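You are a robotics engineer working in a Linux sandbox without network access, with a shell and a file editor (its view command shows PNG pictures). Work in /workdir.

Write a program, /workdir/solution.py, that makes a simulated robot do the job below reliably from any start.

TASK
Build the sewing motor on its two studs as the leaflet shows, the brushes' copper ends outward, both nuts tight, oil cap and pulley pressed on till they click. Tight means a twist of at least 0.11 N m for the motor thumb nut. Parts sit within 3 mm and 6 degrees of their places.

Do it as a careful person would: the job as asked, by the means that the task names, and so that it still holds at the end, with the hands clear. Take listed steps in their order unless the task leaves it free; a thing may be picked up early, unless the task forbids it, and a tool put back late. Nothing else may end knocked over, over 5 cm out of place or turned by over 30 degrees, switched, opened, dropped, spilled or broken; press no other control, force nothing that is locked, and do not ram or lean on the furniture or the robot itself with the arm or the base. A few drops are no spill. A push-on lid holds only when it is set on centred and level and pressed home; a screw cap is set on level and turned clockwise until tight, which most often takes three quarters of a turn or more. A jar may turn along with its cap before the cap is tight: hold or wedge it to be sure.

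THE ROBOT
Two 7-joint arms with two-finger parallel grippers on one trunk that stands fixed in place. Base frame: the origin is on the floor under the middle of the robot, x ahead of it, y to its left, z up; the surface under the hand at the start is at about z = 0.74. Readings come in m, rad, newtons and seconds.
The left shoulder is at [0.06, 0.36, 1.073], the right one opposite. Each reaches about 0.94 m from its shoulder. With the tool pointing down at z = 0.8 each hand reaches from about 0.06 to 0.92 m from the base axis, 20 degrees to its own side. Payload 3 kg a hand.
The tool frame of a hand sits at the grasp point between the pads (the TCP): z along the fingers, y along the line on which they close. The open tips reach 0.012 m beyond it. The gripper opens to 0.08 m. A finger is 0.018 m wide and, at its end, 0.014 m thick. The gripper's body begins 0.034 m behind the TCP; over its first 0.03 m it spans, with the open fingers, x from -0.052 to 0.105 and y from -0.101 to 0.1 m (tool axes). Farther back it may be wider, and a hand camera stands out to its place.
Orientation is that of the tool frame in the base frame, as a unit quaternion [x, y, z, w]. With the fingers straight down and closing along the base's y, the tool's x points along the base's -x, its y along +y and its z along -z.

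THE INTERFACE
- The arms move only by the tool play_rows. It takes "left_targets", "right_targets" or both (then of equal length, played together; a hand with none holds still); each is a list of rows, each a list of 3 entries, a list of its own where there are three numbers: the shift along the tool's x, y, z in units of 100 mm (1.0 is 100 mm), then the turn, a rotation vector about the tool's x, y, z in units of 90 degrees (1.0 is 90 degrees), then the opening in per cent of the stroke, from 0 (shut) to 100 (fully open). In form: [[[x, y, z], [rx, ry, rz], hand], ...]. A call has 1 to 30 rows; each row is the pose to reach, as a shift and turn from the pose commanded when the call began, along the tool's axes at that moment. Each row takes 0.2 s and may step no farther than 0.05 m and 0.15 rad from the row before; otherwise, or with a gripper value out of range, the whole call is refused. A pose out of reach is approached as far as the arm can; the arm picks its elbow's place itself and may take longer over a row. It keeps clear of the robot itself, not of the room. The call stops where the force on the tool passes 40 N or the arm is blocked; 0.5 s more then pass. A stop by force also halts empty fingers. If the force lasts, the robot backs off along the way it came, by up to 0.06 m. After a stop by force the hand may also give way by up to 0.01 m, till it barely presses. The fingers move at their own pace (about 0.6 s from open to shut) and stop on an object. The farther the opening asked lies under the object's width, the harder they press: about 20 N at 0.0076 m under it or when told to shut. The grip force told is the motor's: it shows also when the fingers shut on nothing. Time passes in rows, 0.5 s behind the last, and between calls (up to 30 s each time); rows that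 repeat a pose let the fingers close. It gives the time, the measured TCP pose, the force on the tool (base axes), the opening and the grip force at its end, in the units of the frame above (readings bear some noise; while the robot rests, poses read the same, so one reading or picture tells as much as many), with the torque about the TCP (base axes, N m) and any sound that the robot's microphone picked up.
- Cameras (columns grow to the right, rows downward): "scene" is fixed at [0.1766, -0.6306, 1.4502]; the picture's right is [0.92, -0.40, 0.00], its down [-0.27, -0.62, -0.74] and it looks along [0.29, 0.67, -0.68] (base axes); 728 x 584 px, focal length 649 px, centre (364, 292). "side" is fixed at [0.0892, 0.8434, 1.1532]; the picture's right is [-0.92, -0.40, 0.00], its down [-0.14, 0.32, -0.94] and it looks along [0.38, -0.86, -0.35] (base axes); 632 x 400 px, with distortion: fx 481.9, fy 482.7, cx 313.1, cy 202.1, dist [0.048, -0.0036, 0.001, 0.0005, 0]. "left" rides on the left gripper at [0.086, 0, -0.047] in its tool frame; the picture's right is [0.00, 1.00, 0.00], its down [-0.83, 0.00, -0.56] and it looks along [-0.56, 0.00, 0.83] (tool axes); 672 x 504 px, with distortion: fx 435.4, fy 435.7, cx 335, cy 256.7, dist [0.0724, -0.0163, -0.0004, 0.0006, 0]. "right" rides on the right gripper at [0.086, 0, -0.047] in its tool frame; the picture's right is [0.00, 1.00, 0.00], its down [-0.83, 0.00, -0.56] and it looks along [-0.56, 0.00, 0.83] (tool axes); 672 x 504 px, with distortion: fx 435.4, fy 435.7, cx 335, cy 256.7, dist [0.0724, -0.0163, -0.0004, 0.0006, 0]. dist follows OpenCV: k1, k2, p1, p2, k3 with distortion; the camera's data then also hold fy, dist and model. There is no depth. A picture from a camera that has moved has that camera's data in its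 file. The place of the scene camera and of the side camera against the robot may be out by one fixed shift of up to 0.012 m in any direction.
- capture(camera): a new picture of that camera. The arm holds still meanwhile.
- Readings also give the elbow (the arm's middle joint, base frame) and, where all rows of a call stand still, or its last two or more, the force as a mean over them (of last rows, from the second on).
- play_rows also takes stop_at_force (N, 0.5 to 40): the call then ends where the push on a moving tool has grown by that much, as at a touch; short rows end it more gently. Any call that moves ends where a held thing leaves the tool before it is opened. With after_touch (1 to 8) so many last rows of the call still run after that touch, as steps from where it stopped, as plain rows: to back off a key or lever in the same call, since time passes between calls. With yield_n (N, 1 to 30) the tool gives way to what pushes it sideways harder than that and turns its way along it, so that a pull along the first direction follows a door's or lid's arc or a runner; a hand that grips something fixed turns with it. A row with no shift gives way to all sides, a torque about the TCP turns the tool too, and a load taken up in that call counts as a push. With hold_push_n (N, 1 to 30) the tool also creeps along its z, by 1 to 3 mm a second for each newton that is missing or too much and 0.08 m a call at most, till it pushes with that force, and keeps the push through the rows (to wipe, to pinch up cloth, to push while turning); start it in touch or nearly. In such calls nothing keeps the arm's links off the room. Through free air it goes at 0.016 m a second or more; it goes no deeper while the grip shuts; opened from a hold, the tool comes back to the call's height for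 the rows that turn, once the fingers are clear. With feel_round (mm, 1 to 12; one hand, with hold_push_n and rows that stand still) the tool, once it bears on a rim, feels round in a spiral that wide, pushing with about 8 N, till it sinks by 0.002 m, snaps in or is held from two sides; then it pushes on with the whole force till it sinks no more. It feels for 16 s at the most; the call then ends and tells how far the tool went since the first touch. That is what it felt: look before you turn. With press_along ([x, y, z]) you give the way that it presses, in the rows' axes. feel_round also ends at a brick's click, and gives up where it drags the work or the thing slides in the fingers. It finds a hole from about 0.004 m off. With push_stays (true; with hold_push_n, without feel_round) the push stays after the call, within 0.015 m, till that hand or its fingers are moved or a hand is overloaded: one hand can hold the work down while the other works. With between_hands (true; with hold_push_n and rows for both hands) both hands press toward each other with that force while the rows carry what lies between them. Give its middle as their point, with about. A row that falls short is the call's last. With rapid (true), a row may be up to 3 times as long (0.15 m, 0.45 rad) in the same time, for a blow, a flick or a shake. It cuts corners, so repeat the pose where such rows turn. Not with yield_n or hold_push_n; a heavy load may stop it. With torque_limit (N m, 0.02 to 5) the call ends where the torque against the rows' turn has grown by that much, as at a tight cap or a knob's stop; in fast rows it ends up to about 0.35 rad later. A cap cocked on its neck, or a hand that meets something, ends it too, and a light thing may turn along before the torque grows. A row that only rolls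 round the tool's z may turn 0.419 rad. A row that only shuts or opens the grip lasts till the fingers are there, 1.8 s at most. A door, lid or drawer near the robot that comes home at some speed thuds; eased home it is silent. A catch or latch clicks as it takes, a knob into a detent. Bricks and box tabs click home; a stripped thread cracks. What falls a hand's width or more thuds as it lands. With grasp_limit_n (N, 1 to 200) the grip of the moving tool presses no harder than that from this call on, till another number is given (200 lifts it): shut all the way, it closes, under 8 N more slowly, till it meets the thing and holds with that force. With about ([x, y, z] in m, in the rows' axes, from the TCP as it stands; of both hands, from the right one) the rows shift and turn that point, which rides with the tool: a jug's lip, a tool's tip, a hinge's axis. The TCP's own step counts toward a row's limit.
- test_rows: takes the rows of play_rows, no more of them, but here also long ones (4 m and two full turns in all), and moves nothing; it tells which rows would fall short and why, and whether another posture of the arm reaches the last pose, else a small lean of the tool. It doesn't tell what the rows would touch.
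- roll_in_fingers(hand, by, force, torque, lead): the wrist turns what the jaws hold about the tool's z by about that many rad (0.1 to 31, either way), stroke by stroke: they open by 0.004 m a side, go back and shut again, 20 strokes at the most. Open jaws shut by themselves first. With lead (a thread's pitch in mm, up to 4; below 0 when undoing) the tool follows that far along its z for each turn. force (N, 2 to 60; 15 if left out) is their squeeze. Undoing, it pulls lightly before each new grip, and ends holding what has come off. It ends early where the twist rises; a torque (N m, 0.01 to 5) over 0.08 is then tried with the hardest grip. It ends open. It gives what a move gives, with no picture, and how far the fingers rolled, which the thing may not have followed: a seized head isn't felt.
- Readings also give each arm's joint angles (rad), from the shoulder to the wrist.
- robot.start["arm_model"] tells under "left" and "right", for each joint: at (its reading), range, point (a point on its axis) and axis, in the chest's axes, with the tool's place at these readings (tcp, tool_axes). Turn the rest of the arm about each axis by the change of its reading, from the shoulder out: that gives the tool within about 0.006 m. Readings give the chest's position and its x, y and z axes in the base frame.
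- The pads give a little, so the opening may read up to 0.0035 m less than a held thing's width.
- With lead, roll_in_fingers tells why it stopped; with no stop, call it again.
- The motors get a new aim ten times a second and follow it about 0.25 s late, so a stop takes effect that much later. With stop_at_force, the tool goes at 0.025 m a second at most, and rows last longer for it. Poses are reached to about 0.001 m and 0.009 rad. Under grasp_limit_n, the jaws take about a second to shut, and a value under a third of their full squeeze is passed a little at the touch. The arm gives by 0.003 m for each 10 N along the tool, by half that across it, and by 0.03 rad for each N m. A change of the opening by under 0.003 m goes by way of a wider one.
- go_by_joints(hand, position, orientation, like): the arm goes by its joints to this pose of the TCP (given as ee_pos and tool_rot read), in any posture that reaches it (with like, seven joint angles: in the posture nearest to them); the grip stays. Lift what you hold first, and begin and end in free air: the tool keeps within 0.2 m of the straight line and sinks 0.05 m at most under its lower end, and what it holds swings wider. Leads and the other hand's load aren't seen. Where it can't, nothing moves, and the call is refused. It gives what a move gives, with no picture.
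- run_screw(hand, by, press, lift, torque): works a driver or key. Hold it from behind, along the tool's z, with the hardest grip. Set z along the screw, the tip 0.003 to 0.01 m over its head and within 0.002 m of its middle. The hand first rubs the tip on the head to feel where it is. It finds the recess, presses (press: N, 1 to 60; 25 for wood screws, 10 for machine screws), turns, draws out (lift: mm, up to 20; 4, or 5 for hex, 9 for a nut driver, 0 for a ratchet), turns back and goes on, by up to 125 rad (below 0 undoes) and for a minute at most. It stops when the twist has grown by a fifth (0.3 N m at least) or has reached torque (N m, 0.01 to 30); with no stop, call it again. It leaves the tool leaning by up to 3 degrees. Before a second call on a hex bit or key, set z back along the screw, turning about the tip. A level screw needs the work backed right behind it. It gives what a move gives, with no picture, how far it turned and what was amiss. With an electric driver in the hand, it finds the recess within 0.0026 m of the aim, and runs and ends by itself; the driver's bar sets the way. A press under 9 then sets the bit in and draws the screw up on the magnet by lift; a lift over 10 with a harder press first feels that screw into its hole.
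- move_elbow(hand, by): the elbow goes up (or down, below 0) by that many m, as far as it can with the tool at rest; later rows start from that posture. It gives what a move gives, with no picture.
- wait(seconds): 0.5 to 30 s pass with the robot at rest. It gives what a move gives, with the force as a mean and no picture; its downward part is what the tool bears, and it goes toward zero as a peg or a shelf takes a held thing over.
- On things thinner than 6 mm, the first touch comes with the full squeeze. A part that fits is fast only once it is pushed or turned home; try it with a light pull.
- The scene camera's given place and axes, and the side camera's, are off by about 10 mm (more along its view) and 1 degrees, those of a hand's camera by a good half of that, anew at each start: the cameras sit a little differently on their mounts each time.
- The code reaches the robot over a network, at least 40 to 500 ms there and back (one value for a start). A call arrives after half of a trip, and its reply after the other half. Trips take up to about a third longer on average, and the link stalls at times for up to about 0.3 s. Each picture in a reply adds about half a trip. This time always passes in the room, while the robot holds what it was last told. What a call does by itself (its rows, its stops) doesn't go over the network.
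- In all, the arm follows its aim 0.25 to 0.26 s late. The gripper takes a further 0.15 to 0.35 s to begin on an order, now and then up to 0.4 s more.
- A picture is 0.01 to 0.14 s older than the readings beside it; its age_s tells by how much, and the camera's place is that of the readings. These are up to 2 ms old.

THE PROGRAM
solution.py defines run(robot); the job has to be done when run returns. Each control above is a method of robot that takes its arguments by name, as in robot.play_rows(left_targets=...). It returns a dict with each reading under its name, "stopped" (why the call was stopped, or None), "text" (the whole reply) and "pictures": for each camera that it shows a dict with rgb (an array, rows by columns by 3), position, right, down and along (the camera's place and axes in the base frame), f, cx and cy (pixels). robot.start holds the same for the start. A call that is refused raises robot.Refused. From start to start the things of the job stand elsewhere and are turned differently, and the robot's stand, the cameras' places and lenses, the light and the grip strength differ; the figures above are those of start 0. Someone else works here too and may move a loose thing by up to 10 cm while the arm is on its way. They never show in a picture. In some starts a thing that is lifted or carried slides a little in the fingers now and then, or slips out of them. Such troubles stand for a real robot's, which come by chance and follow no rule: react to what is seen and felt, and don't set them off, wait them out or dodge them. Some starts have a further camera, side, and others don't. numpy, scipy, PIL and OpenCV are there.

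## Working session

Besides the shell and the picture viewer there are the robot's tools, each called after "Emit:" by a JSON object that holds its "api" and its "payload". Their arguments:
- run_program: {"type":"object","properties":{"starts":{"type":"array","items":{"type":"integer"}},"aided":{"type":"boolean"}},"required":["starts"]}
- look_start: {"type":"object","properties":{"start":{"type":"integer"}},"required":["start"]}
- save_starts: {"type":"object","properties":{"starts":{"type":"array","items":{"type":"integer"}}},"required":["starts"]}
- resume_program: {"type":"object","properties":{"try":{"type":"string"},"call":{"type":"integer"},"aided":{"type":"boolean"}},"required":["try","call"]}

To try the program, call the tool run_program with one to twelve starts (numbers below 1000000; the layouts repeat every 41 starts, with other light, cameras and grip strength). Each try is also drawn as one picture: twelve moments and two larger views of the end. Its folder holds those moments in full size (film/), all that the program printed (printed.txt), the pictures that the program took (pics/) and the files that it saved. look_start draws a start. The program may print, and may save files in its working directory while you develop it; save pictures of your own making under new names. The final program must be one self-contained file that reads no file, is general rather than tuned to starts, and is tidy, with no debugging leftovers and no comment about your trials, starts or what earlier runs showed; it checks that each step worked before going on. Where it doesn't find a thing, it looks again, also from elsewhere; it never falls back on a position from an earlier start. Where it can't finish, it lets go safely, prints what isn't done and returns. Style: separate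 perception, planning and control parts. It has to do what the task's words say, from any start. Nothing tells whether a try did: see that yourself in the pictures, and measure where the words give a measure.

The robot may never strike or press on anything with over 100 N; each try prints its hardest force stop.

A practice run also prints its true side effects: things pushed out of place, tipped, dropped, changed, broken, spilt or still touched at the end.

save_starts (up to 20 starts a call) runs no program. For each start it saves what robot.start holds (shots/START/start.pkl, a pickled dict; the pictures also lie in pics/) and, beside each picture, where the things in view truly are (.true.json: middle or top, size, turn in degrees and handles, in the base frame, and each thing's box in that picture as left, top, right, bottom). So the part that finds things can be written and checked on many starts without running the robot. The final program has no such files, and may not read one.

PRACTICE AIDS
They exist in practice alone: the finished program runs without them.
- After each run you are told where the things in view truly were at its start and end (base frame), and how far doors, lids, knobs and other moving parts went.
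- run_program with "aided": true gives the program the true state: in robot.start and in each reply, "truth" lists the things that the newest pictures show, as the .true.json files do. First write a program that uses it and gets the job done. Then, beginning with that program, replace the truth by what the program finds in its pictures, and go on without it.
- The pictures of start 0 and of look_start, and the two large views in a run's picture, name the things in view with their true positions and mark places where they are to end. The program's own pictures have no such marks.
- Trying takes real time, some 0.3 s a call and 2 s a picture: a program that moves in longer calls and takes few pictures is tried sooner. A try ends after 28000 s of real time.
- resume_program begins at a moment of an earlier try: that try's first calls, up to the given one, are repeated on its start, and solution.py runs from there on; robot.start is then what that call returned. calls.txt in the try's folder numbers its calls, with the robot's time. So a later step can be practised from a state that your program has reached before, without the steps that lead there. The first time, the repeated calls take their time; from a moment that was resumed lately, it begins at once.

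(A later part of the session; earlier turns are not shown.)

```bash
cd /workdir; cat dev/x6.py; cat dev/lk.py; for s in 199 200 201 202 203; do echo == $s; grep -E 'DROP|RECOVERED|GAVE UP' runs/036_start$s/log.txt | cut -c1-170; done
```

```text
import random
try: START = int(os.getcwd().split('start')[-1])
except ValueError: START = -1
DROPPERS = (199, 200, 201, 202, 203)
D.limit = 3700
KEY = {'thumb nut': 'nut', 'upper shield': 'upper end', 'oil wick': 'wick', 'stud sleeve': 'sleeve', 'thrust washer': 'washer', 'oil cap': 'cap'}
def drop_on_way(self, arm, step):
    seat = plan_seating(self.room, arm, self.motor, step)[1]
    legs = plan_route(self.room, arm, seat.hover, seat.posture)
    free, f = arm.load.width + 0.008, random.random(); kind = arm.load.kind; speed = 0
    D.spare = [p.middle for p in self.bench.loose() if p.kind is kind]
    if random.random() > 0.2:
        for pose, joints in legs:
            if joints is None: arm.go(pose); continue
            q0 = arm.joints.copy(); at = lambda s: q0 + s * (joints - q0)
            Q = np.array([at(s) for s in np.linspace(0, 1, 400)]); P = arm.chain.tools(Q)
            pace = 0.04 * max(0.2, np.sin(np.pi * f)); ks = [int(f * 399)]
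            def nxt(k, d):
                j = k
                while 0 <= j + d < 400 and gap_between(P[k], P[j + d])[0] < pace and gap_between(P[k], P[j + d])[1] < 0.13: j += d
                return j
            for _ in range(3): ks = [nxt(ks[0], -1)] + ks
            for _ in range(3): ks = ks + [nxt(ks[-1], 1)]
            if ks[0] > 3: arm.swing(P[ks[0]], Q[ks[0]])
            else: arm.go(P[ks[0]])
            speed = gap_between(P[ks[3]], P[ks[4]])[0] / 0.2
            arm.load = None
            arm.play([(P[k], 0 if n < 2 else min(free, 0.08)) for n, k in enumerate(ks[1:])])
            break
    if arm.load: arm.grip(min(free, 0.08))
    D.drop = dict(kind=kind, at=arm.pose[:3, 3].copy(), speed=speed, call=D.calls)
    raise Slipped('the %s was dropped' % kind.name, arm.pose[:3, 3])
if START in DROPPERS:
    D.limit = 3300; D.spare = []; D.drop = None; D.drops = 0
    def drop_fit(self, arm, step):
        if D.drops: print('RECOVERED', step.name)
        if D.drops and random.random() < 0.6 or D.drops > 2: return self.set_down(arm)
        D.drops += 1
        drop_on_way(self, arm, step)
    Builder.fit = drop_fit
    _loose = Bench.loose
    Bench.loose = lambda s, kind=None: [p for p in _loose(s, kind) if kind is None or all(np.linalg.norm(p.middle - q) > 0.008 for q in D.spare)]
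    Builder.searches = lambda s: iter([functools.partial(s.bench.look_everywhere, 0)])
    _near = Bench.look_near
    def near3(self, place):
        drop, D.drop = D.drop, None
        if not drop: return _near(self, place)
        point, views, seen, calls, got = np.array([*place[:2], BOARD_Z]), [], {}, [], 0
        away = np.arctan2(*(point - self.motor.base.middle)[1::-1]); kind = drop['kind']
        for headings, slant in ((ANY_HEADING, 0), ([away + 60 * DEG], 26), ([away - 60 * DEG], 26)):
            new = self.see(point, 0.32, headings, slant * DEG); views += new; calls += [D.calls] * len(new)
            for t in D.truth: seen[t['name'], tuple(t['centre'])] = t
            if not got:
                self.refresh(views); got = len(views) * bool(self.loose(kind))
        mine = lambda: [t for t in seen.values() if KEY.get(kind.name, kind.name) in t['name'] and 'stand' not in t['name'] and all(np.linalg.norm(np.array(t['centre']) - q) > 0.01 for q in D.spare)]
        if not mine():
            for c in self.arms[0].robot.start['pictures']:
                for t in self.arms[0].robot.capture(camera=c).get('truth', []): seen[t['name'], tuple(t['centre'])] = t
        t = (mine() or [None])[-1]; b = inverse(self.motor.base.pose)
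        print('DROP', kind.name, 'from h%.0f v%.2f motor %.0f' % (1e3 * (drop['at'][2] - BOARD_Z), drop['speed'], 1e3 * np.linalg.norm(apply(b, drop['at'])[:2])), 'looks', calls,
              'TRUE went %.0f z%.0f tilt %d base %s' % (1e3 * np.linalg.norm((t['centre'] - drop['at'])[:2]), 1e3 * (t['centre'][2] - BOARD_Z), t['tilt'], mm(apply(b, t['centre']))[:2]) if t else 'NOTRUTH', 'FOUND%d' % got, [desc(p) for p in self.loose(kind)])
        os.makedirs('drops', exist_ok=True); dump(dict(drop, looks=calls, true=t, spare=D.spare, all=list(seen.values())), 'drops/%04d.pkl' % drop['call'])
    Bench.look_near = near3
    def build(bench):
        random.seed(START); builder = Builder(bench); lost = []
        while True:
            steps = list(STEPS); random.shuffle(steps)
            for step in steps:
                D.spare = []; D.drops = 0
                if bench.loose(step.kind) and lost.count(step.kind) < sum(s.kind is step.kind for s in STEPS):
                    if not builder.complete(step):
                        print('GAVE UP', step.name); lost.append(step.kind)
                        for arm in bench.arms:
                            try: builder.free_hand(arm)
                            except Trouble as e: print(e)
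# loads looks of dev runs
exec(open('/workdir/dev/p0.py').read())
run=None
_h=open('/workdir/dev/hooks.py').read()
exec(_h[:_h.index('def saved_look')].replace("def print(*a)","def _p(*a)").replace('precision=2','precision=4'))
def rdir(r): return sorted(glob.glob('/workdir/runs/%s*'%r))[-1]
def look(r,n):
    d=undump('%s/looks/%04d.pkl'%(rdir(r),n)); v=View.__new__(View); v.__dict__.update(d['f']); v.rgb=cv2.imdecode(d['png'],1); v.mask_fingers()
    for k in ('load','room','motor','truth','tag','aim'): setattr(v,k,d[k])
    D.truth=v.truth
    return v
def looks(r): return sorted(int(os.path.basename(f)[:4]) for f in glob.glob(rdir(r)+'/looks/*.pkl'))
def items(v):
    out=[(p.shape,p.pose) for p in (v.motor.parts if v.motor else [])]
    return out+([(v.load.shape,v.tool@v.load.in_hand)] if v.load else [])
def raw(v,gamma=0.7): return (255*(v.rgb/255.)**gamma).astype(np.uint8)
if __name__=='__main__' and len(sys.argv)>2 and sys.argv[0].endswith('lk.py'):
    ims=[]
    for a in sys.argv[2:]:
        v=look(sys.argv[1],int(a.rstrip('o'))); im=draw(v,items(v)) if a.endswith('o') else raw(v)
        im=np.ascontiguousarray(im); cv2.putText(im,a+' '+v.tag,(5,20),0,0.6,(255,255,0),2); ims.append(im)
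    sheet(ims,2 if len(ims)<=4 else 3,1.0 if len(ims)<=4 else 0.75)
== 199
[  84  169] DROP upper shield from h199 v0.20 motor 124 looks [78, 81, 84] TRUE went 98 z13 tilt 1 base [-213.5   15.8] FOUND1 ['upper shield at [ 357.8 -196.6   12.3] ti
[ 136  245] RECOVERED upper shield
[ 205  343] DROP armature from h272 v0.16 motor 31 looks [199, 202, 205] TRUE went 83 z17 tilt 88 base [ -21.3 -103.2] FOUND1 ['armature at [445.4  13.7  16.9] tilt 90 ya
[ 242  398] RECOVERED armature
[ 276  453] DROP stud sleeve from h169 v0.10 motor 179 looks [270, 273, 276] TRUE went 44 z5 tilt 0 base [-220.2  -24.7] FOUND1 ['stud sleeve at [ 399.3 -196.1    5. ] ti
[ 419  714] RECOVERED first sleeve
[ 452  761] DROP carbon brush from h190 v0.12 motor 17 looks [446, 449, 452] TRUE went 125 z8 tilt 90 base [116.2 -31.7] FOUND1 ['carbon brush at [351.9 139.5   5.9] tilt
[ 518  923] GAVE UP first brush
[ 547  984] DROP brush plate from h133 v0.11 motor 175 looks [539, 542, 547] TRUE went 36 z8 tilt 0 base [-157.2 -140.5] FOUND1 ['brush plate at [ 504.1 -115.1    8. ] ti
[ 578 1029] RECOVERED brush plate
[ 609 1074] DROP stud sleeve from h189 v0.12 motor 27 looks [603, 606, 609] TRUE went 59 z5 tilt 0 base [-82.4 -19.1] FOUND1 ['stud sleeve at [371.9 -60.4   5. ] tilt 0 y
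[ 621 1091] RECOVERED second sleeve
[ 641 1117] RECOVERED second sleeve
[ 697 1272] DROP oil wick from h187 v0.04 motor 1 looks [691, 694, 697] TRUE went 809 z-738 tilt 90 base [ 659.3 -467.3] FOUND1 ['oil wick at [448.8 118.7   3.4] tilt 0 y
[ 711 1291] RECOVERED lower wick
[ 746 1344] DROP thumb nut from h58 v0.00 motor 407 looks [736, 739, 742] TRUE went 1 z7 tilt 0 base [-335.2 -229.6] FOUND1 ['thumb nut at [ 620.7 -276.5    7. ] tilt 0 y
[ 757 1360] RECOVERED second nut
[ 868 1624] GAVE UP field stack
[ 898 1669] DROP thumb nut from h188 v0.20 motor 5 looks [888, 891, 894] NOTRUTH FOUND1 ['thumb nut at [366.5 -70.2   7. ] tilt 0 yaw 0 m0.58 truth-[165.5 -88.8   0. ] ti
[ 911 1688] RECOVERED first nut
[ 928 1714] DROP thumb nut from h181 v0.03 motor 71 looks [918, 921, 924] NOTRUTH FOUND1 ['thumb nut at [363.2 -64.7   7. ] tilt 0 yaw -7 m0.64 truth-[168.8 -94.3   0. ] 
[ 940 1734] RECOVERED first nut
[ 975 1796] DROP fan from h184 v0.15 motor 2 looks [969, 972, 975] TRUE went 38 z40 tilt 52 base [-34.1 -21. ] FOUND2 ['fan at [261.  224.3  -7.7] tilt 180 yaw 180 m0.22 
== 200
[  90  165] DROP pulley from h58 v0.00 motor 351 looks [79, 83, 86] NOTRUTH FOUND1 ['pulley at [ 338.6 -260.5    7.9] tilt 0 yaw 0 m0.47 ']
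[ 101  179] RECOVERED pulley
[ 118  208] DROP pulley from h178 v0.18 motor 112 looks [108, 111, 114] NOTRUTH FOUND2 ['pulley at [ 422.2 -121.5    7.9] tilt 0 yaw 0 m0.40 ']
[ 129  222] RECOVERED pulley
[ 169  276] RECOVERED field stack
[ 203  322] DROP stud sleeve from h188 v0.15 motor 25 looks [197, 200, 203] TRUE went 129 z5 tilt 0 base [ -24.3 -124. ] FOUND1 ['stud sleeve at [504.9 -27.9   5. ] tilt 
[ 214  336] RECOVERED first sleeve
[ 225  361] DROP stud sleeve from h55 v0.00 motor 126 looks [219, 222, 225] TRUE went 2 z5 tilt 0 base [ -23.6 -124.7] FOUND1 ['stud sleeve at [506.2 -27.4   5. ] tilt 0 
[ 236  373] RECOVERED first sleeve
[ 272  425] DROP oil wick from h177 v0.08 motor 68 looks [266, 269, 272] TRUE went 37 z3 tilt 0 base [45.5 94.1] FOUND1 ['oil wick at [400.6 176.8   3.4] tilt 0 yaw -0 m0
[ 284  444] RECOVERED upper wick
[ 322  490] DROP thumb nut from h169 v0.13 motor 107 looks [312, 315, 318] NOTRUTH FOUND1 ['thumb nut at [ 447.7 -109.3    7. ] tilt 0 yaw 0 m0.62 ']
[ 333  504] RECOVERED second nut
[ 367  549] DROP thrust washer from h158 v0.07 motor 119 looks [361, 364, 367] TRUE went 29 z2 tilt 0 base [-113.5  -94.7] FOUND1 ['thrust washer at [421.  -70.1   1.8] t
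[ 378  564] RECOVERED thrust washer
[ 389  585] DROP thrust washer from h53 v0.00 motor 147 looks [383, 386, 389] TRUE went 0 z2 tilt 0 base [-113.5  -94.7] FOUND1 ['thrust washer at [421.2 -69.5   1.8] til
[ 400  599] RECOVERED thrust washer
[ 411  619] DROP thrust washer from h53 v0.00 motor 147 looks [405, 408, 411] TRUE went 1 z2 tilt 0 base [-112.8  -93.9] FOUND1 ['thrust washer at [421.2 -69.3   1.8] til
[ 422  632] RECOVERED thrust washer
[ 475  710] DROP carbon brush from h181 v0.08 motor 63 looks [469, 472, 475] TRUE went 39 z6 tilt 0 base [-68.3 -76.1] FOUND1 ['carbon brush at [439.7 -24.6   5.9] tilt 0
[ 514  760] RECOVERED first brush
[ 550  806] DROP bearing bush from h60 v0.00 motor 119 looks [541, 546, 550] TRUE went 1 z7 tilt 0 base [ 86.6 -81.8] FOUND1 ['bearing bush at [554.6  80.5   7. ] tilt 0 
[ 562  824] RECOVERED upper bush
[ 596  875] DROP stud sleeve from h147 v0.14 motor 125 looks [590, 593, 596] TRUE went 73 z5 tilt 0 base [-179.3  -82.9] FOUND1 ['stud sleeve at [ 366.4 -107.9    5. ] ti
[ 607  888] RECOVERED second sleeve
[ 640  930] DROP fan from h186 v0.02 motor 0 looks [634, 637, 640] TRUE went 2 z42 tilt 16 base [2.1 0.6] FOUND0 []
[ 676 1023] GAVE UP fan
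[ 706 1073] DROP thumb nut from h182 v0.20 motor 16 looks [696, 699, 702] NOTRUTH FOUND1 ['thumb nut at [396.7 -23.4   7. ] tilt 0 yaw 0 m0.57 ']
[ 718 1090] RECOVERED first nut
[ 735 1119] DROP thumb nut from h184 v0.05 motor 58 looks [725, 728, 731] NOTRUTH FOUND1 ['thumb nut at [408.5   0.4   7. ] tilt 0 yaw -2 m0.66 ']
[ 749 1138] RECOVERED first nut
[ 766 1165] DROP thumb nut from h217 v0.03 motor 87 looks [756, 759, 762] NOTRUTH FOUND1 ['thumb nut at [445.1 -20.7   7. ] tilt 0 yaw -1 m0.60 ']
[ 778 1181] RECOVERED first nut
[ 812 1239] DROP carbon brush from h136 v0.09 motor 157 looks [806, 809, 812] TRUE went 33 z6 tilt 0 base [-127.5 -140. ] FOUND1 ['carbon brush at [ 442.5 -111.5    5.9] 
[ 823 1253] RECOVERED second brush
[ 865 1316] DROP oil cap from h141 v0.10 motor 249 looks [859, 862, 865] TRUE went 39 z5 tilt 180 base [-181.6 -221.5] FOUND1 ['oil cap at [ 461.9 -208.3    5. ] tilt 180
[1049 1635] GAVE UP oil cap
[1075 1684] DROP upper shield from h196 v0.15 motor 22 looks [1069, 1072, 1075] TRUE went 99 z12 tilt 0 base [-83.2  87.9] FOUND2 ['upper shield at [313.7  81.   12.3] ti
[1087 1698] RECOVERED upper shield
[1146 1778] DROP brush plate from h186 v0.07 motor 1 looks [1140, 1143, 1146] TRUE went 63 z21 tilt 156 base [-6.  63.5] FOUND1 ['brush plate at [383. 118.   8.] tilt 180
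[1197 1907] GAVE UP brush plate
[1222 1967] DROP bearing bush from h159 v0.13 motor 134 looks [1216, 1219, 1222] TRUE went 78 z7 tilt 0 base [175.5 115.9] FOUND1 ['bearing bush at [478.  282.7   7. ] ti
[1233 1981] RECOVERED lower bush
== 201
[  99  199] DROP pulley from h131 v0.04 motor 267 looks [81, 84, 95] NOTRUTH FOUND0 []
[ 140  312] GAVE UP pulley
[ 169  380] DROP oil wick from h187 v0.06 motor 1 looks [163, 166, 169] TRUE went 10 z35 tilt 0 base [-4.9 -8.6] FOUND0 []
[ 194  412] GAVE UP lower wick
[ 216  456] DROP stud sleeve from h70 v0.00 motor 291 looks [210, 213, 216] TRUE went 1 z9 tilt 0 base [-278.1  -87.2] FOUND1 ['stud sleeve at [ 330.5 -170.2    8.9] tilt
[ 229  470] RECOVERED second sleeve
[ 326  647] DROP armature from h284 v0.04 motor 1 looks [319, 323, 326] TRUE went 126 z17 tilt 88 base [ -25.5 -122.2] FOUND1 ['armature at [397.   76.5  16.9] tilt 90 ya
[ 370  705] RECOVERED armature
[ 402  750] DROP oil wick from h186 v0.14 motor 2 looks [396, 399, 402] TRUE went 11 z35 tilt 0 base [-4.9 -8.6] FOUND1 ['oil wick at [299.4 188.4   3.4] tilt 0 yaw -0 m0
[ 461  980] GAVE UP upper wick
[ 488 1048] DROP thrust washer from h185 v0.07 motor 2 looks [482, 485, 488] TRUE went 8 z34 tilt 0 base [-4.9 -8.6] FOUND0 []
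[ 513 1098] GAVE UP thrust washer
[ 596 1231] DROP carbon brush from h190 v0.09 motor 26 looks [590, 593, 596] TRUE went 106 z3 tilt 90 base [121.3 -48.8] FOUND1 ['carbon brush at [342.9 231.    2.9] tilt
[ 650 1299] RECOVERED first brush
[ 665 1334] DROP carbon brush from h191 v0.03 motor 17 looks [657, 660, 665] TRUE went 2 z38 tilt 0 base [-3.  15.8] FOUND0 []
[ 690 1372] GAVE UP first brush
[ 714 1426] DROP upper shield from h197 v0.14 motor 1 looks [708, 711, 714] TRUE went 137 z12 tilt 180 base [ -28.1 -133.6] FOUND0 []
== 202
[  86  153] DROP oil wick from h186 v0.09 motor 58 looks [80, 83, 86] TRUE went 38 z3 tilt 0 base [-93.1  19.9] FOUND1 ['oil wick at [467.4 -28.8   3.4] tilt 0 yaw -0 m0.
[  98  167] RECOVERED lower wick
[ 112  189] DROP oil wick from h186 v0.13 motor 1 looks [105, 108, 112] TRUE went 77 z3 tilt 180 base [-75.1  11.2] FOUND1 ['oil wick at [466.3  -9.4   3.4] tilt 0 yaw 0 
[ 127  318] GAVE UP lower wick
[ 151  381] DROP field stack from h74 v0.00 motor 294 looks [145, 148, 151] TRUE went 2 z24 tilt 0 base [ 222.6 -190.8] FOUND1 ['field stack at [502.3 349.4  23.8] tilt 0
[ 162  393] RECOVERED field stack
[ 195  445] DROP carbon brush from h190 v0.07 motor 72 looks [189, 192, 195] TRUE went 28 z6 tilt 0 base [  -0.2 -100.2] FOUND1 ['carbon brush at [528.7 109.8   5.9] tilt
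[ 206  457] RECOVERED second brush
[ 241  503] DROP brush plate from h161 v0.14 motor 66 looks [235, 238, 241] TRUE went 57 z8 tilt 0 base [  25.5 -119.9] FOUND1 ['brush plate at [533.6 142.2   8. ] tilt 0
[ 253  519] RECOVERED brush plate
[ 286  567] DROP upper shield from h198 v0.08 motor 1 looks [280, 283, 286] TRUE went 129 z12 tilt 180 base [ -60.6 -112.8] FOUND0 []
[ 440  857] RECOVERED upper shield
[ 478  912] DROP pulley from h190 v0.06 motor 5 looks [468, 471, 474] NOTRUTH FOUND0 []
[ 503  950] GAVE UP pulley
[ 525  984] DROP thrust washer from h70 v0.00 motor 248 looks [519, 522, 525] TRUE went 2 z11 tilt 0 base [-247.3    0.2] FOUND1 ['thrust washer at [ 558.9 -154.8   10.8]
[ 536  996] RECOVERED thrust washer
[ 570 1047] DROP fan from h169 v0.07 motor 123 looks [564, 567, 570] TRUE went 37 z4 tilt 0 base [-156.7  -32.1] FOUND1 ['fan at [543.7 -60.4   4.3] tilt 0 yaw -0 m0.83 t
[ 581 1061] RECOVERED fan
[ 616 1108] DROP oil wick from h181 v0.07 motor 105 looks [610, 613, 616] TRUE went 47 z9 tilt 27 base [ 111.1 -102.8] FOUND0 []
[ 641 1149] GAVE UP upper wick
[ 664 1185] DROP bearing bush from h61 v0.00 motor 182 looks [658, 661, 664] TRUE went 1 z7 tilt 0 base [-143.  -113.5] FOUND1 ['bearing bush at [608.3  -8.3   7. ] tilt 
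[ 676 1198] RECOVERED lower bush
[ 689 1218] DROP bearing bush from h179 v0.16 motor 37 looks [683, 686, 689] TRUE went 75 z7 tilt 0 base [-82.6 -75.8] FOUND1 ['bearing bush at [546.5  26.3   7. ] tilt 0
[ 701 1231] RECOVERED lower bush
[ 756 1310] DROP armature from h223 v0.09 motor 155 looks [750, 753, 756] TRUE went 17 z17 tilt 90 base [  27.5 -139.2] FOUND1 ['armature at [550.  153.1  16.9] tilt 90 y
[ 792 1360] RECOVERED armature
[ 804 1379] DROP armature from h228 v0.14 motor 146 looks [798, 801, 804] TRUE went 43 z17 tilt 101 base [   0.6 -165.6] FOUND1 ['armature at [585.8 142.   16.9] tilt 90 
[ 869 1467] RECOVERED armature
[ 902 1510] DROP bearing bush from h143 v0.11 motor 183 looks [896, 899, 902] TRUE went 52 z7 tilt 0 base [-230.5  -44.2] FOUND1 ['bearing bush at [ 590.3 -118.9    7. ] 
[ 913 1523] RECOVERED upper bush
[ 946 1572] DROP stud sleeve from h184 v0.19 motor 65 looks [940, 943, 946] TRUE went 90 z5 tilt 0 base [-153.1   18.4] FOUND1 ['stud sleeve at [497.5 -81.    5. ] tilt 0
[ 957 1584] RECOVERED second sleeve
[ 989 1629] DROP carbon brush from h184 v0.05 motor 79 looks [983, 986, 989] TRUE went 21 z6 tilt 0 base [-29.1 -94.7] FOUND1 ['carbon brush at [537.3  81.9   5.9] tilt 0
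[1001 1644] RECOVERED first brush
[1040 1692] DROP thumb nut from h190 v0.04 motor 27 looks [1030, 1033, 1036] NOTRUTH FOUND1 ['thumb nut at [ 400.6 -126.6   -5. ] tilt 0 yaw 0 m0.52 ']
[1084 1769] GAVE UP second nut
[1108 1828] DROP stud sleeve from h115 v0.04 motor 250 looks [1102, 1105, 1108] TRUE went 11 z5 tilt 180 base [-236.5   91.1] FOUND1 ['stud sleeve at [ 473.5 -188.9    5.
[1119 1843] RECOVERED first sleeve
[1132 1863] DROP stud sleeve from h168 v0.19 motor 43 looks [1126, 1129, 1132] TRUE went 115 z5 tilt 180 base [-153.4   36.7] FOUND1 ['stud sleeve at [481.4 -89.3   5. ] 
[1145 1877] RECOVERED first sleeve
[1181 1920] DROP thumb nut from h57 v0.00 motor 384 looks [1171, 1174, 1177] NOTRUTH FOUND1 ['thumb nut at [ 586.4 -292.3    7. ] tilt 0 yaw 1 m0.62 ']
[1193 1933] RECOVERED first nut
[1210 1953] DROP thumb nut from h181 v0.17 motor 16 looks [1200, 1203, 1206] NOTRUTH FOUND1 ['thumb nut at [497.9   0.2   7. ] tilt 0 yaw 1 m0.57 ']
== 203
[  87  147] DROP field stack from h196 v0.07 motor 76 looks [81, 84, 87] TRUE went 37 z24 tilt 0 base [ 92.9 -64.1] FOUND1 ['field stack at [529.  131.6  23.8] tilt 0 yaw
[ 103  166] RECOVERED field stack
[ 116  192] DROP field stack from h206 v0.18 motor 1 looks [110, 113, 116] TRUE went 173 z23 tilt 172 base [143.1 -98.9] FOUND1 ['field stack at [561.7 186.   23.8] tilt 
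[ 187  325] GAVE UP field stack
[ 212  364] DROP thrust washer from h186 v0.10 motor 61 looks [206, 209, 212] TRUE went 65 z2 tilt 180 base [-123.1  -20.4] FOUND1 ['thrust washer at [497.5 -86.9   1.8] 
[ 224  380] RECOVERED thrust washer
[ 235  402] DROP thrust washer from h54 v0.00 motor 125 looks [229, 232, 235] TRUE went 1 z2 tilt 180 base [-123.   -19.4] FOUND1 ['thrust washer at [495.  -85.8   1.8] t
[ 251  422] RECOVERED thrust washer
[ 273  448] RECOVERED thrust washer
[ 304  489] DROP bearing bush from h60 v0.00 motor 112 looks [298, 301, 304] TRUE went 0 z7 tilt 0 base [   6.2 -111.5] FOUND1 ['bearing bush at [581.1  47.6   7. ] tilt 
[ 316  504] RECOVERED upper bush
[ 330  523] DROP bearing bush from h175 v0.04 motor 47 looks [323, 326, 330] TRUE went 15 z7 tilt 0 base [ -1.1 -61.1] FOUND1 ['bearing bush at [530.9  38.2   7. ] tilt 0
[ 350  552] RECOVERED upper bush
[ 385  597] DROP fan from h67 v0.00 motor 121 looks [379, 382, 385] TRUE went 0 z10 tilt 0 base [-120.1   16.5] FOUND1 ['fan at [460.2 -84.7  10.3] tilt 0 yaw 0 m0.89 tru
[ 396  610] RECOVERED fan
[ 409  636] DROP fan from h186 v0.07 motor 1 looks [403, 406, 409] TRUE went 25 z46 tilt 0 base [-25.9  -0.6] FOUND2 ['fan at [263.1 210.5  -7.7] tilt 180 yaw 180 m0.22 t
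[ 462  780] GAVE UP fan
[ 494  834] DROP pulley from h165 v0.10 motor 99 looks [484, 487, 490] NOTRUTH FOUND1 ['pulley at [398.1 -95.9   7.9] tilt 0 yaw -0 m0.51 ']
[ 505  847] RECOVERED pulley
[ 547  899] RECOVERED second nut
[ 564  920] DROP thumb nut from h114 v0.04 motor 335 looks [554, 557, 560] NOTRUTH FOUND1 ['thumb nut at [576.9 370.7   7. ] tilt 0 yaw 0 m0.55 ']
[ 576  933] RECOVERED second nut
[ 671 1085] DROP armature from h162 v0.00 motor 264 looks [665, 668, 671] TRUE went 1 z63 tilt 0 base [256.5 -57.9] FOUND1 ['armature at [514.3 295.1  63. ] tilt 0 yaw 0 
[ 684 1100] RECOVERED armature
[ 747 1177] RECOVERED oil cap
[ 758 1195] DROP oil cap from h55 v0.00 motor 240 looks [752, 755, 758] TRUE went 1 z5 tilt 0 base [-233.8  -49.5] FOUND1 ['oil cap at [ 532. -196.    5.] tilt 0 yaw 0 m0
[ 770 1209] RECOVERED oil cap
[ 803 1251] DROP stud sleeve from h165 v0.19 motor 77 looks [797, 800, 803] TRUE went 69 z6 tilt 90 base [-145.9    2.8] FOUND1 ['stud sleeve at [ 474.5 -110.4    5.8] ti
[ 841 1299] RECOVERED first sleeve
[ 854 1320] DROP stud sleeve from h186 v0.13 motor 60 looks [848, 851, 854] TRUE went 70 z5 tilt 0 base [-128.   -19.2] FOUND1 ['stud sleeve at [495.7 -91.2   5. ] tilt 0
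[ 866 1334] RECOVERED first sleeve
[ 879 1357] DROP stud sleeve from h188 v0.04 motor 28 looks [873, 876, 879] TRUE went 233 z6 tilt 90 base [-199.8  -50.4] FOUND3 ['stud sleeve at [ 530.1 -162.3    5.8] t
[ 972 1480] RECOVERED first sleeve
[1007 1543] DROP oil wick from h186 v0.01 motor 1 looks [999, 1004, 1007] TRUE went 2 z44 tilt 48 base [2.3 0.9] FOUND0 []
[1032 1594] GAVE UP upper wick
[1080 1665] DROP carbon brush from h235 v0.16 motor 84 looks [1074, 1077, 1080] TRUE went 51 z6 tilt 0 base [-114.4  -65. ] FOUND1 ['carbon brush at [541.2 -75.5   5.9] t
[1092 1680] RECOVERED second brush
[1125 1724] DROP stud sleeve from h188 v0.10 motor 27 looks [1119, 1122, 1125] TRUE went 41 z5 tilt 0 base [-67.6   4.6] FOUND1 ['stud sleeve at [469.1 -32.3   5. ] tilt 
```

```bash
cd /workdir; cat dev/hooks.py; cat dev/tr.sh dev/lg.sh; for s in 155 168 184; do echo == $s; grep -n -E 'no way|to be found' runs/036_start$s/log.txt | cut -c1-150; ls runs/036_start$s/state | tail -5 | tr '\n' ' '; done
```

```text
# ---------------------------------------------------------------- development hooks
import pickle, time, os, traceback, sys, builtins
cv2.setNumThreads(1)
np.set_printoptions(precision=2, suppress=True, linewidth=220)
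G = globals()
class D:
    calls = 0; clock = 0; truth = []; looks = 0; tag = ''; bench = None; last = None; t0 = time.time(); limit = 6000
def print(*a):
    with open('log.txt', 'a') as f: builtins.print('[%4d %4.0f]' % (D.calls, D.clock), *a, file=f)
def _named():
    out = {}
    for k, v in G.items():
        if isinstance(v, type) and v.__module__ == D.__module__: out[k] = v
        if isinstance(v, Kind):
            out[k] = v; out[k + '.shape'] = v.shape
        if k in ('UP', 'DOWN', 'ON_X', 'ON_X_TOO', 'ON_Y'): out[k] = v
    return out
def dump(obj, path):
    ids = {id(v): k for k, v in _named().items()}
    class P(pickle.Pickler):
        def persistent_id(s, o): return 'robot' if isinstance(o, Spy) else ids.get(id(o))
    with open(path, 'wb') as f: P(f).dump(obj)
def undump(path, robot=None):
    names = dict(_named(), robot=robot)
    class U(pickle.Unpickler):
        def persistent_load(s, k): return names[k]
    return U(open(path, 'rb')).load()
class Spy:
    def __init__(s, r): s.r = r; s.start = r.start; s.Refused = r.Refused
    def __getattr__(s, n):
        f = getattr(s.r, n)
        def g(**k):
            D.calls += 1
            if time.time() - D.t0 > D.limit: print('REAL TIME OUT'); raise SystemExit
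            try: r = f(**k)
            except s.Refused as e:
                print('REFUSED', n, e, {a: np.array(b) for a, b in k.items() if a in ('position', 'orientation', 'like')}); raise
            D.clock = r.get('clock', D.clock)
            if 'left_width' in r: D.last = r
            if r.get('truth'): D.truth = r['truth']
            extra = [l for l in r['text'].split('\n') if l and not l.startswith(('stops so far', 'left', 'right', 'chest', 'clock', 'stopped', 'truth', 'taken', 'head pan')) and n != 'capture']
            h = k.get('hand') or ('left' if 'left_targets' in k else 'right')
            if 'torque_limit' in k:
                if r.get('stopped') or k['torque_limit'] > 0.08 or len(k[h + '_targets']) != 10:
                    print('    ~ limit %.3f rows %d' % (k['torque_limit'], len(k[h + '_targets'])), (r.get('stopped') or 'ran')[:18], 'w%.1f' % (1e3 * r[h + '_width']), 'g%.1f' % r[h + '_grasp_force'], 'T', np.array(r[h + '_wrist_torque']), 'F', np.array(r[h + '_force']), *extra, [(mm(t['centre'])[2], t.get('yaw')) for t in D.truth if 'nut' in t['name'] and np.linalg.norm(np.array(t['centre']) - r[h + '_ee_pos']) < 0.03])
            elif r.get('stopped') or extra:
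                print('    .', n, 'z%.1f' % (1e3 * (r[h + '_ee_pos'][2] - BOARD_Z)), 'F', np.array(r[h + '_force']), 'T', np.array(r[h + '_wrist_torque']), (r.get('stopped') or '')[:150].replace('the commanded pose now', '').replace('the force on the tool changed by as much as was asked', 'FORCE')[:110], *extra)
            return r
        return g
def wrapf(owner, name, before=None, after=None):
    f = owner[name] if isinstance(owner, dict) else getattr(owner, name)
    def g(*a, **k):
        if before: before(*a, **k)
        r = f(*a, **k)
        if after: after(r, *a, **k)
        return r
    owner.__setitem__(name, g) if isinstance(owner, dict) else setattr(owner, name, g)
def mm(v): return np.round(np.array(v) * 1e3, 1)
def lean(T): return np.arctan2(T[2, 0], -T[2, 2]) / DEG
def terr(part):
    key = {'thumb nut': 'nut', 'upper shield': 'upper end', 'motor base': 'lower end', 'oil wick': 'wick'}.get(part.kind.name, part.kind.name)
    c = [t for t in D.truth if key in t['name']]
    if not c: return ''
    t = min(c, key=lambda t: np.linalg.norm(t['centre'] - part.middle))
    return 'truth-%s tilt%d' % (mm(t['centre'] - part.middle), t['tilt'])
def desc(p): return 'None' if p is None else '%s at %s tilt %.0f yaw %.0f m%.2f %s' % (p.kind.name, mm(p.middle - Z * BOARD_Z), tilt_of(p.pose) / DEG, yaw_of(p.pose) / DEG, p.merit, terr(p))
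def saved_look(v, arm):
    D.looks += 1; os.makedirs('looks', exist_ok=True)
    b = D.bench
    dump(dict(png=cv2.imencode('.png', v.rgb)[1], f={k: x for k, x in v.__dict__.items() if k not in ('rgb', 'usable')}, load=arm.load, room=b.room, motor=b.motor, truth=D.truth, tag=D.tag, aim=arm.aim), 'looks/%04d.pkl' % D.calls)
wrapf(Arm, 'look', after=saved_look)
wrapf(Bench, '__init__', before=lambda s, r: setattr(D, 'bench', s))
wrapf(Bench, 'survey', after=lambda r, s, *a: [print('  found', desc(p)) for p in s.room.parts if not p.on_peg])
wrapf(Bench, 'refresh', before=lambda s, v: setattr(D, 'before', s.loose()), after=lambda r, s, v: print('  refresh', len(v), 'views:', 'missing', [k.name for k in s.missing()], 'new', [desc(p) for p in s.loose() if p not in D.before]))
def at_attempt(s, step):
    D.tag = step.name; os.makedirs('state', exist_ok=True); dump(s.bench, 'state/%d.pkl' % D.calls); print('==', step.name, 'real %.0f' % (time.time() - D.t0))
wrapf(Builder, 'attempt', before=at_attempt)
wrapf(G, 'plan_step', after=lambda p, *a: print('  plan', p.arm.side, p.part.kind.name, 'lean %.0f head %.0f c%.1f open+%.0f' % (lean(p.pick.pose), yaw_of(p.pick.pose) / DEG, p.pick.cost, 1e3 * (p.pick.opening - p.hold.width)), 'SKEW' * p.hold.askew, 'PUT lean %.0f tilt %.0f at %s' % (lean(p.put.pose), tilt_of(p.down) / DEG, mm(p.down[:2, 3])) if p.put else ''))
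wrapf(G, 'resight', after=lambda r, room, v, p, *a: print('  resight', desc(r), 'moved', mm(r.middle - p.middle) if r else ''))
wrapf(G, 'measure_gripped', after=lambda r, v, p, *a: print('  gripped w%.1f' % (v.opening * 1e3), 'in hand', mm(r[:3, 3]), 'vs', mm((inverse(v.tool) @ p.pose)[:3, 3]), 'm%.2f' % edge_merit([v], Part(p.kind, v.tool @ r)), 'grip', D.last[v.camera.side + '_grasp_force'], terr(Part(p.kind, v.tool @ r))))
wrapf(G, 'measure_load', after=lambda r, v, l, sc=(): print('  load m%.2f' % edge_merit([v], Part(l.kind, v.tool @ r), sc), 'w%.1f' % (v.opening * 1e3), '' if r is l.in_hand else 'SLID %s %.1f deg' % (mm(apply(r, l.shape.middle) - apply(l.in_hand, l.shape.middle)), slide_between(l.shape, r, l.in_hand)[1] / DEG), terr(Part(l.kind, v.tool @ r))))
wrapf(Builder, 'sight_motor', after=lambda r, s, arm, st: print('  miss(tool)', mm(r[0] @ arm.aim[:3, :3])[:2], 'z%.1f' % mm(arm.pose[2, 3] - BOARD_Z), 'pose-aim', mm((arm.pose - arm.aim)[:3, 3] @ arm.aim[:3, :3]), 'base', mm(s.motor.base.pose[:2, 3]), '%.2f' % (yaw_of(s.motor.base.pose) / DEG), 'm%.2f' % D.base_merit, '' if r[1] else 'UNSEEN', 'F', arm.force))
def _base_merit(r, v, m, load=None): D.base_merit = edge_merit([v], m.base, [p for p in m.parts[1:] if p.shape.radius > 0.016] + held_part(v, load))
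wrapf(G, 'measure_motor', after=_base_merit)
for n in ('find_motor', 'look_near', 'look_everywhere', 'refute'): wrapf(Bench, n, before=lambda *a, n=n: print('  >', n))
for n in ('press_down', 'uncover', 'set_down', 'let_go'): wrapf(Builder, n, before=lambda *a, n=n: print('  >', n))
def guarded(owner, name):
    f = getattr(owner, name)
    def g(*a, **k):
        try: return f(*a, **k)
        except Trouble: raise
        except Exception:
            print('BUG', traceback.format_exc()); raise Trouble('bug')
    setattr(owner, name, g)
for n in ('attempt', 'recover', 'uncover'): guarded(Builder, n)
guarded(Bench, 'look_everywhere')
def _push(arm, height, *a, f=Builder.push_home, **k):
    n = D.calls; r = f(arm, height, *a, **k); print('  pushed', r, 'in', D.calls - n, 'short %.1f' % mm(arm.pose[2, 3] - height), 'F', arm.force); return r
Builder.push_home = staticmethod(_push)
wrapf(G, 'measure_seated', after=lambda r, v, m, st: print('  seated', desc(r), 'off', mm(r.pose[:3, 3] - m.seat(st)[:3, 3])))
_run = run
def run(robot):
    t0 = time.time(); spy = Spy(robot)
    try:
        if robot.start['clock'] > 0:
            d, n = open('/workdir/dev/resume.txt').read().split()[:2]
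            D.calls = int(n); D.bench = bench = undump('/workdir/runs/%s/state/%s.pkl' % (d, n), spy)
            if 'experiment' in G: experiment(bench)
            else: build(bench)
        else: _run(spy)
    except (Exception, SystemExit): print(traceback.format_exc())
    print('END real %.0f cpu %.0f' % (time.time() - t0, time.process_time()))
    try: final_looks(spy)
    except (Exception, SystemExit): print(traceback.format_exc())
    builtins.print(open('log.txt').read().split('] END')[0].split('\n')[-2][:150])
def final_looks(spy):
    D.limit += 600
    if not spy.start.get('truth'): return
    seen = {}
    for c in spy.start['pictures']:
        for t in spy.capture(camera=c).get('truth', []): seen[t['name'], tuple(t['centre'])] = t
    b = D.bench.motor.base.pose
    for t in sorted(seen.values(), key=lambda t: t['centre'][2]): print('  true', t['name'], mm(apply(inverse(b), t['centre'])), 'tilt', t['tilt'], 'yaw %.0f' % wrap(t['yaw'] - yaw_of(b) / DEG, 360))
#!/bin/bash
# tr.sh RUNPREFIX : the troubles of each try
for d in /workdir/runs/$1*; do echo "#### $(basename $d) $(grep -h 'END real' $d/log.txt)"; grep -E '^\[ *[0-9]+ +[0-9]+\] [a-zA-Z]' $d/log.txt | grep -v "END real" | sed -e 's/  */ /g' -e 's/\[ /[/' | cut -c1-${2:-130}; done
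#!/bin/bash
# lg.sh RUN from to [width]: log lines of calls from..to
f=$(ls -d /workdir/runs/$1* | tail -1)/log.txt
awk -v a=$2 -v b=$3 '{ if (match($0,/^\[ *[0-9]+/)) n=substr($0,2,RLENGTH-1)+0; if (n>=a && n<=b) print }' $f | sed -e 's/stopped ([a-z]* hand): //' -e 's/  */ /g' -e 's/\[ /[/g' -e 's/ \]/]/g' -e 's/ T \[[^]]*\]//' -e 's/FORCE.*measured one/FORCE/' -e 's/play_rows //' -e 's/ (the readings are from.*//'| cut -c1-${4:-170}
== 155
336:[ 850 1587] second nut: no way to take the thumb nut
347:[ 887 1674] second nut: no way to take the thumb nut
352:[ 896 1700] second nut: it isn't to be found
794.pkl 834.pkl 850.pkl 887.pkl 98.pkl == 168
189:[ 463  691] upper bush: no way to take the bearing bush
197:[ 499  761] upper bush: no way to take the bearing bush
206:[ 534  829] upper bush: no way to take the bearing bush
218:[ 593  923] upper bush: it isn't to be found
499.pkl 534.pkl 62.pkl 68.pkl 91.pkl == 184
113:[ 305  510] REFUSED go_by_joints it found no way there; nothing moved {'position': array([0.47, 0.3 , 0.9 ]), 'like': array([-0.14,  0.46,  0.09, 
126:[ 353  585] second brush: no way to take the carbon brush
132:[ 362  616] second brush: no way to take the carbon brush
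138:[ 371  671] second brush: no way to take the carbon brush
170:[ 493  903] second brush: it isn't to be found
268.pkl 353.pkl 362.pkl 371.pkl 63.pkl 
```

```bash
cd /workdir; bash dev/lg.sh 036_start155 790 900 200; grep found runs/036_start155/log.txt | cut -c1-130; echo; bash dev/lg.sh 036_start168 440 540 220;  grep found runs/036_start168/log.txt | cut -c1-130
```

```text
[794 1461] refresh 8 views: missing [] new ['thumb nut at [426.6 458.8 8.9] tilt 90 yaw -165 m0.27 ']
[794 1461] == second nut real 2877
[794 1461] plan left thumb nut lean 15 head -174 c2.0 open+14 PUT lean 15 tilt 90 at [618.7 242.]
[799 1475] resight None moved 
[799 1475] > refute
[799 1475] > look_near
[803 1482] refresh 1 views: missing ['thumb nut'] new []
[806 1487] refresh 2 views: missing ['thumb nut'] new []
[809 1495] refresh 3 views: missing ['thumb nut'] new []
[809 1495] > look_everywhere
[834 1540] refresh 8 views: missing [] new ['thumb nut at [426.3 -281.9 8.9] tilt 90 yaw 6 m0.25 ']
[834 1540] == second nut real 2980
[834 1540] plan left thumb nut lean -29 head -179 c7.8 open+14 PUT lean 47 tilt 14 at [613.2 240.5]
[840 1558] resight None moved 
[840 1558] > refute
[840 1558] > look_near
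[844 1565] refresh 1 views: missing ['thumb nut'] new []
[847 1576] refresh 2 views: missing ['thumb nut'] new []
[850 1587] refresh 3 views: missing [] new ['thumb nut at [677.8 -316.3 -3.1] tilt 90 yaw -88 m0.28 ']
[850 1587] == second nut real 3030
[850 1587] second nut: no way to take the thumb nut
[850 1587] > look_near
[853 1594] refresh 1 views: missing ['thumb nut'] new []
[858 1609] refresh 2 views: missing ['thumb nut'] new []
[861 1618] refresh 3 views: missing ['thumb nut'] new []
[861 1618] > uncover
[861 1618] > uncover
[861 1618] > uncover
[861 1618] > look_everywhere
[887 1674] refresh 8 views: missing [] new ['thumb nut at [716.7 494.5 -3.1] tilt 90 yaw 87 m0.24 ']
[887 1674] == second nut real 3137
[887 1674] second nut: no way to take the thumb nut
[887 1674] > look_near
[890 1684] refresh 1 views: missing ['thumb nut'] new []
[893 1690] refresh 2 views: missing ['thumb nut'] new []
[896 1700] refresh 3 views: missing ['thumb nut'] new []
[896 1700] second nut: it isn't to be found
[897 1710] Not done: the second nut isn't fitted; the pulley isn't fitted
[897 1710] END real 3181 cpu 206
[  60  118]   found motor base at [552.8  57.3  73.1] tilt 0 yaw 9 m0.00 truth-[ 0.2 -0.3 -0.1] tilt0
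[  60  118]   found field stack at [468.5 361.6  23.8] tilt 0 yaw 33 m0.57 truth-[ 0.5 -0.6  0.2] tilt0
[  60  118]   found armature at [448.4 113.2  16.9] tilt 90 yaw -129 m0.49 truth-[-0.4  0.8  0.1] tilt90
[  60  118]   found upper shield at [678.7 -24.6  12.3] tilt 0 yaw 107 m0.58 truth-[ 0.3 -0.4 -0.3] tilt0
[  60  118]   found brush plate at [554.6 439.3   8. ] tilt 0 yaw 86 m0.62 truth-[ 0.4 -0.3  0. ] tilt0
[  60  118]   found oil cap at [ 501.8 -267.6    5. ] tilt 0 yaw 3 m0.66 truth-[ 0.2 -0.4 -0. ] tilt0
[  60  118]   found bearing bush at [709.1 180.1   7. ] tilt 0 yaw -0 m0.62 truth-[-0.1 -0.1 -0. ] tilt0
[  60  118]   found carbon brush at [390.4 320.2  -6.1] tilt 0 yaw -55 m0.61 truth-[ 0.6 -0.2  0.1] tilt0
[  60  118]   found thumb nut at [ 758.1 -217.5   -5. ] tilt 180 yaw -180 m0.60 
[  60  118]   found thumb nut at [430.9 -38.4   7. ] tilt 0 yaw 0 m0.59 
[  60  118]   found bearing bush at [399.7 246.2  -5. ] tilt 0 yaw -0 m0.58 truth-[ 0.3 -0.2 -0. ] tilt0
[  60  118]   found pulley at [ 396.  -200.7   -4.1] tilt 0 yaw -0 m0.47 
[  60  118]   found carbon brush at [607.2 385.8   5.9] tilt 0 yaw -159 m0.42 truth-[-0.2  0.2  0.1] tilt0
[ 896 1700] second nut: it isn't to be found

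[445 667] gripped w53.0 in hand [-0.3 -0. 25.2] vs [-0.3 -0.1 25.] m0.57 grip 34.7 truth-[0.2 0.5 0.8] tilt13
[450 673] load m0.51 w53.0 truth-[-0.3 0.6 -0.1] tilt0
[450 673] miss(tool) [0.2 0.3] z198.0 pose-aim [-0. -0.3 0.] base [479.2 71.8] 144.02 m0.41 F [-0.11 0.17 -0.88]
[452 677] pushed True in 1 short -0.5 F [0.2 0.1 -1.1]
[454 678] load m0.48 w53.0 truth-[0.3 0.4 0.] tilt0
[454 678] miss(tool) [0.6 -0.3] z173.9 pose-aim [-0.4 -0.2 0.3] base [478.9 71.7] 143.96 m0.42 F [-0.03 0.1 -0.75]
[457 681] load m0.49 w53.0 truth-[-0.2 -0.2 -0.1] tilt0
[457 681] miss(tool) [-0.5 -0.1] z174.0 pose-aim [-0.1 0.3 0.2] base [479.4 71.9] 143.93 m0.44 F [-0.06 -0.04 -1.14]
[458 686] . z125.4 F [-0.2 -0.2 -0.2] stopped in row 11 (right hand): FORCE; lies on the row's line, as far along as 
[458 686] pushed True in 1 short 0.2 F [-0.2 -0.2 -0.2]
[463 691] seated upper shield at [479.3 72.1 111.9] tilt 0 yaw 144 m0.49 truth-[-0.3 -0.1 0.1] tilt0 off [0. 0.4 -0.4]
[463 691] == upper bush real 1386
[463 691] upper bush: no way to take the bearing bush
[463 691] > look_near
[467 700] refresh 1 views: missing ['bearing bush'] new []
[470 706] refresh 2 views: missing ['bearing bush'] new []
[473 715] refresh 3 views: missing ['bearing bush'] new []
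[473 715] > look_everywhere
[499 761] refresh 8 views: missing [] new ['bearing bush at [555.6 493.1 7.9] tilt 90 yaw 87 m0.25 truth-[-217.6 7.9 -11.9] tilt90']
[499 761] == upper bush real 1501
[499 761] upper bush: no way to take the bearing bush
[499 761] > look_near
[503 774] refresh 1 views: missing ['bearing bush'] new []
[506 778] refresh 2 views: missing ['bearing bush'] new []
[509 786] refresh 3 views: missing ['bearing bush'] new []
[509 786] > uncover
[509 786] > look_everywhere
[534 829] refresh 8 views: missing [] new ['bearing bush at [566.8 -316. -4.1] tilt 90 yaw 90 m0.25 truth-[-87.8 388. 36.1] tilt0']
[534 829] == upper bush real 1608
[534 829] upper bush: no way to take the bearing bush
[534 829] > look_near
[537 837] refresh 1 views: missing ['bearing bush'] new ['oil cap at [559.5 -322.4 4.9] tilt 90 yaw -90 m0.60 truth-[-190.5 359.4 0.1] tilt0']
[540 843] refresh 2 views: missing ['bearing bush'] new []
[  62   87]   found motor base at [479.   72.   73.1] tilt 0 yaw 144 m0.00 truth-[-0.  -0.  -0.1] tilt0
[  62   87]   found field stack at [400.8 215.8  23.8] tilt 0 yaw 128 m0.67 truth-[0.2 0.2 0.2] tilt0
[  62   87]   found armature at [413.1 405.3  16.9] tilt 90 yaw 57 m0.44 truth-[-0.1 -0.3  0.1] tilt90
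[  62   87]   found upper shield at [ 594.7 -232.5    8.4] tilt 15 yaw 126 m0.47 truth-[ 0.3  0.5 -0.4] tilt13
[  62   87]   found brush plate at [481.9 -79.9   8. ] tilt 0 yaw 98 m0.63 truth-[ 0.1 -0.1  0. ] tilt0
[  62   87]   found thumb nut at [ 526.9 -239.9    7. ] tilt 0 yaw 0 m0.67 
[  62   87]   found bearing bush at [236.8 273.9  -5. ] tilt 0 yaw 0 m0.65 truth-[ 0.2  0.1 -0. ] tilt0
[  62   87]   found oil cap at [369.   37.1   5. ] tilt 0 yaw 1 m0.62 truth-[-0.  -0.1 -0. ] tilt0
[  62   87]   found pulley at [ 344.2 -344.5   -4.1] tilt 180 yaw 180 m0.61 
[  62   87]   found carbon brush at [464.3 424.4   5.9] tilt 0 yaw 72 m0.58 truth-[-0.3  0.6  0.1] tilt0
[  62   87]   found bearing bush at [ 241.7 -173.    -5. ] tilt 0 yaw -0 m0.48 truth-[ -4.7 447.   -0. ] tilt0
[  62   87]   found carbon brush at [290.5 135.7   5.9] tilt 0 yaw -112 m0.46 truth-[0.5 0.3 0.1] tilt0
[  62   87]   found thumb nut at [338.2 500.4  -5. ] tilt 180 yaw -179 m0.37 
[ 593  923] upper bush: it isn't to be found
```

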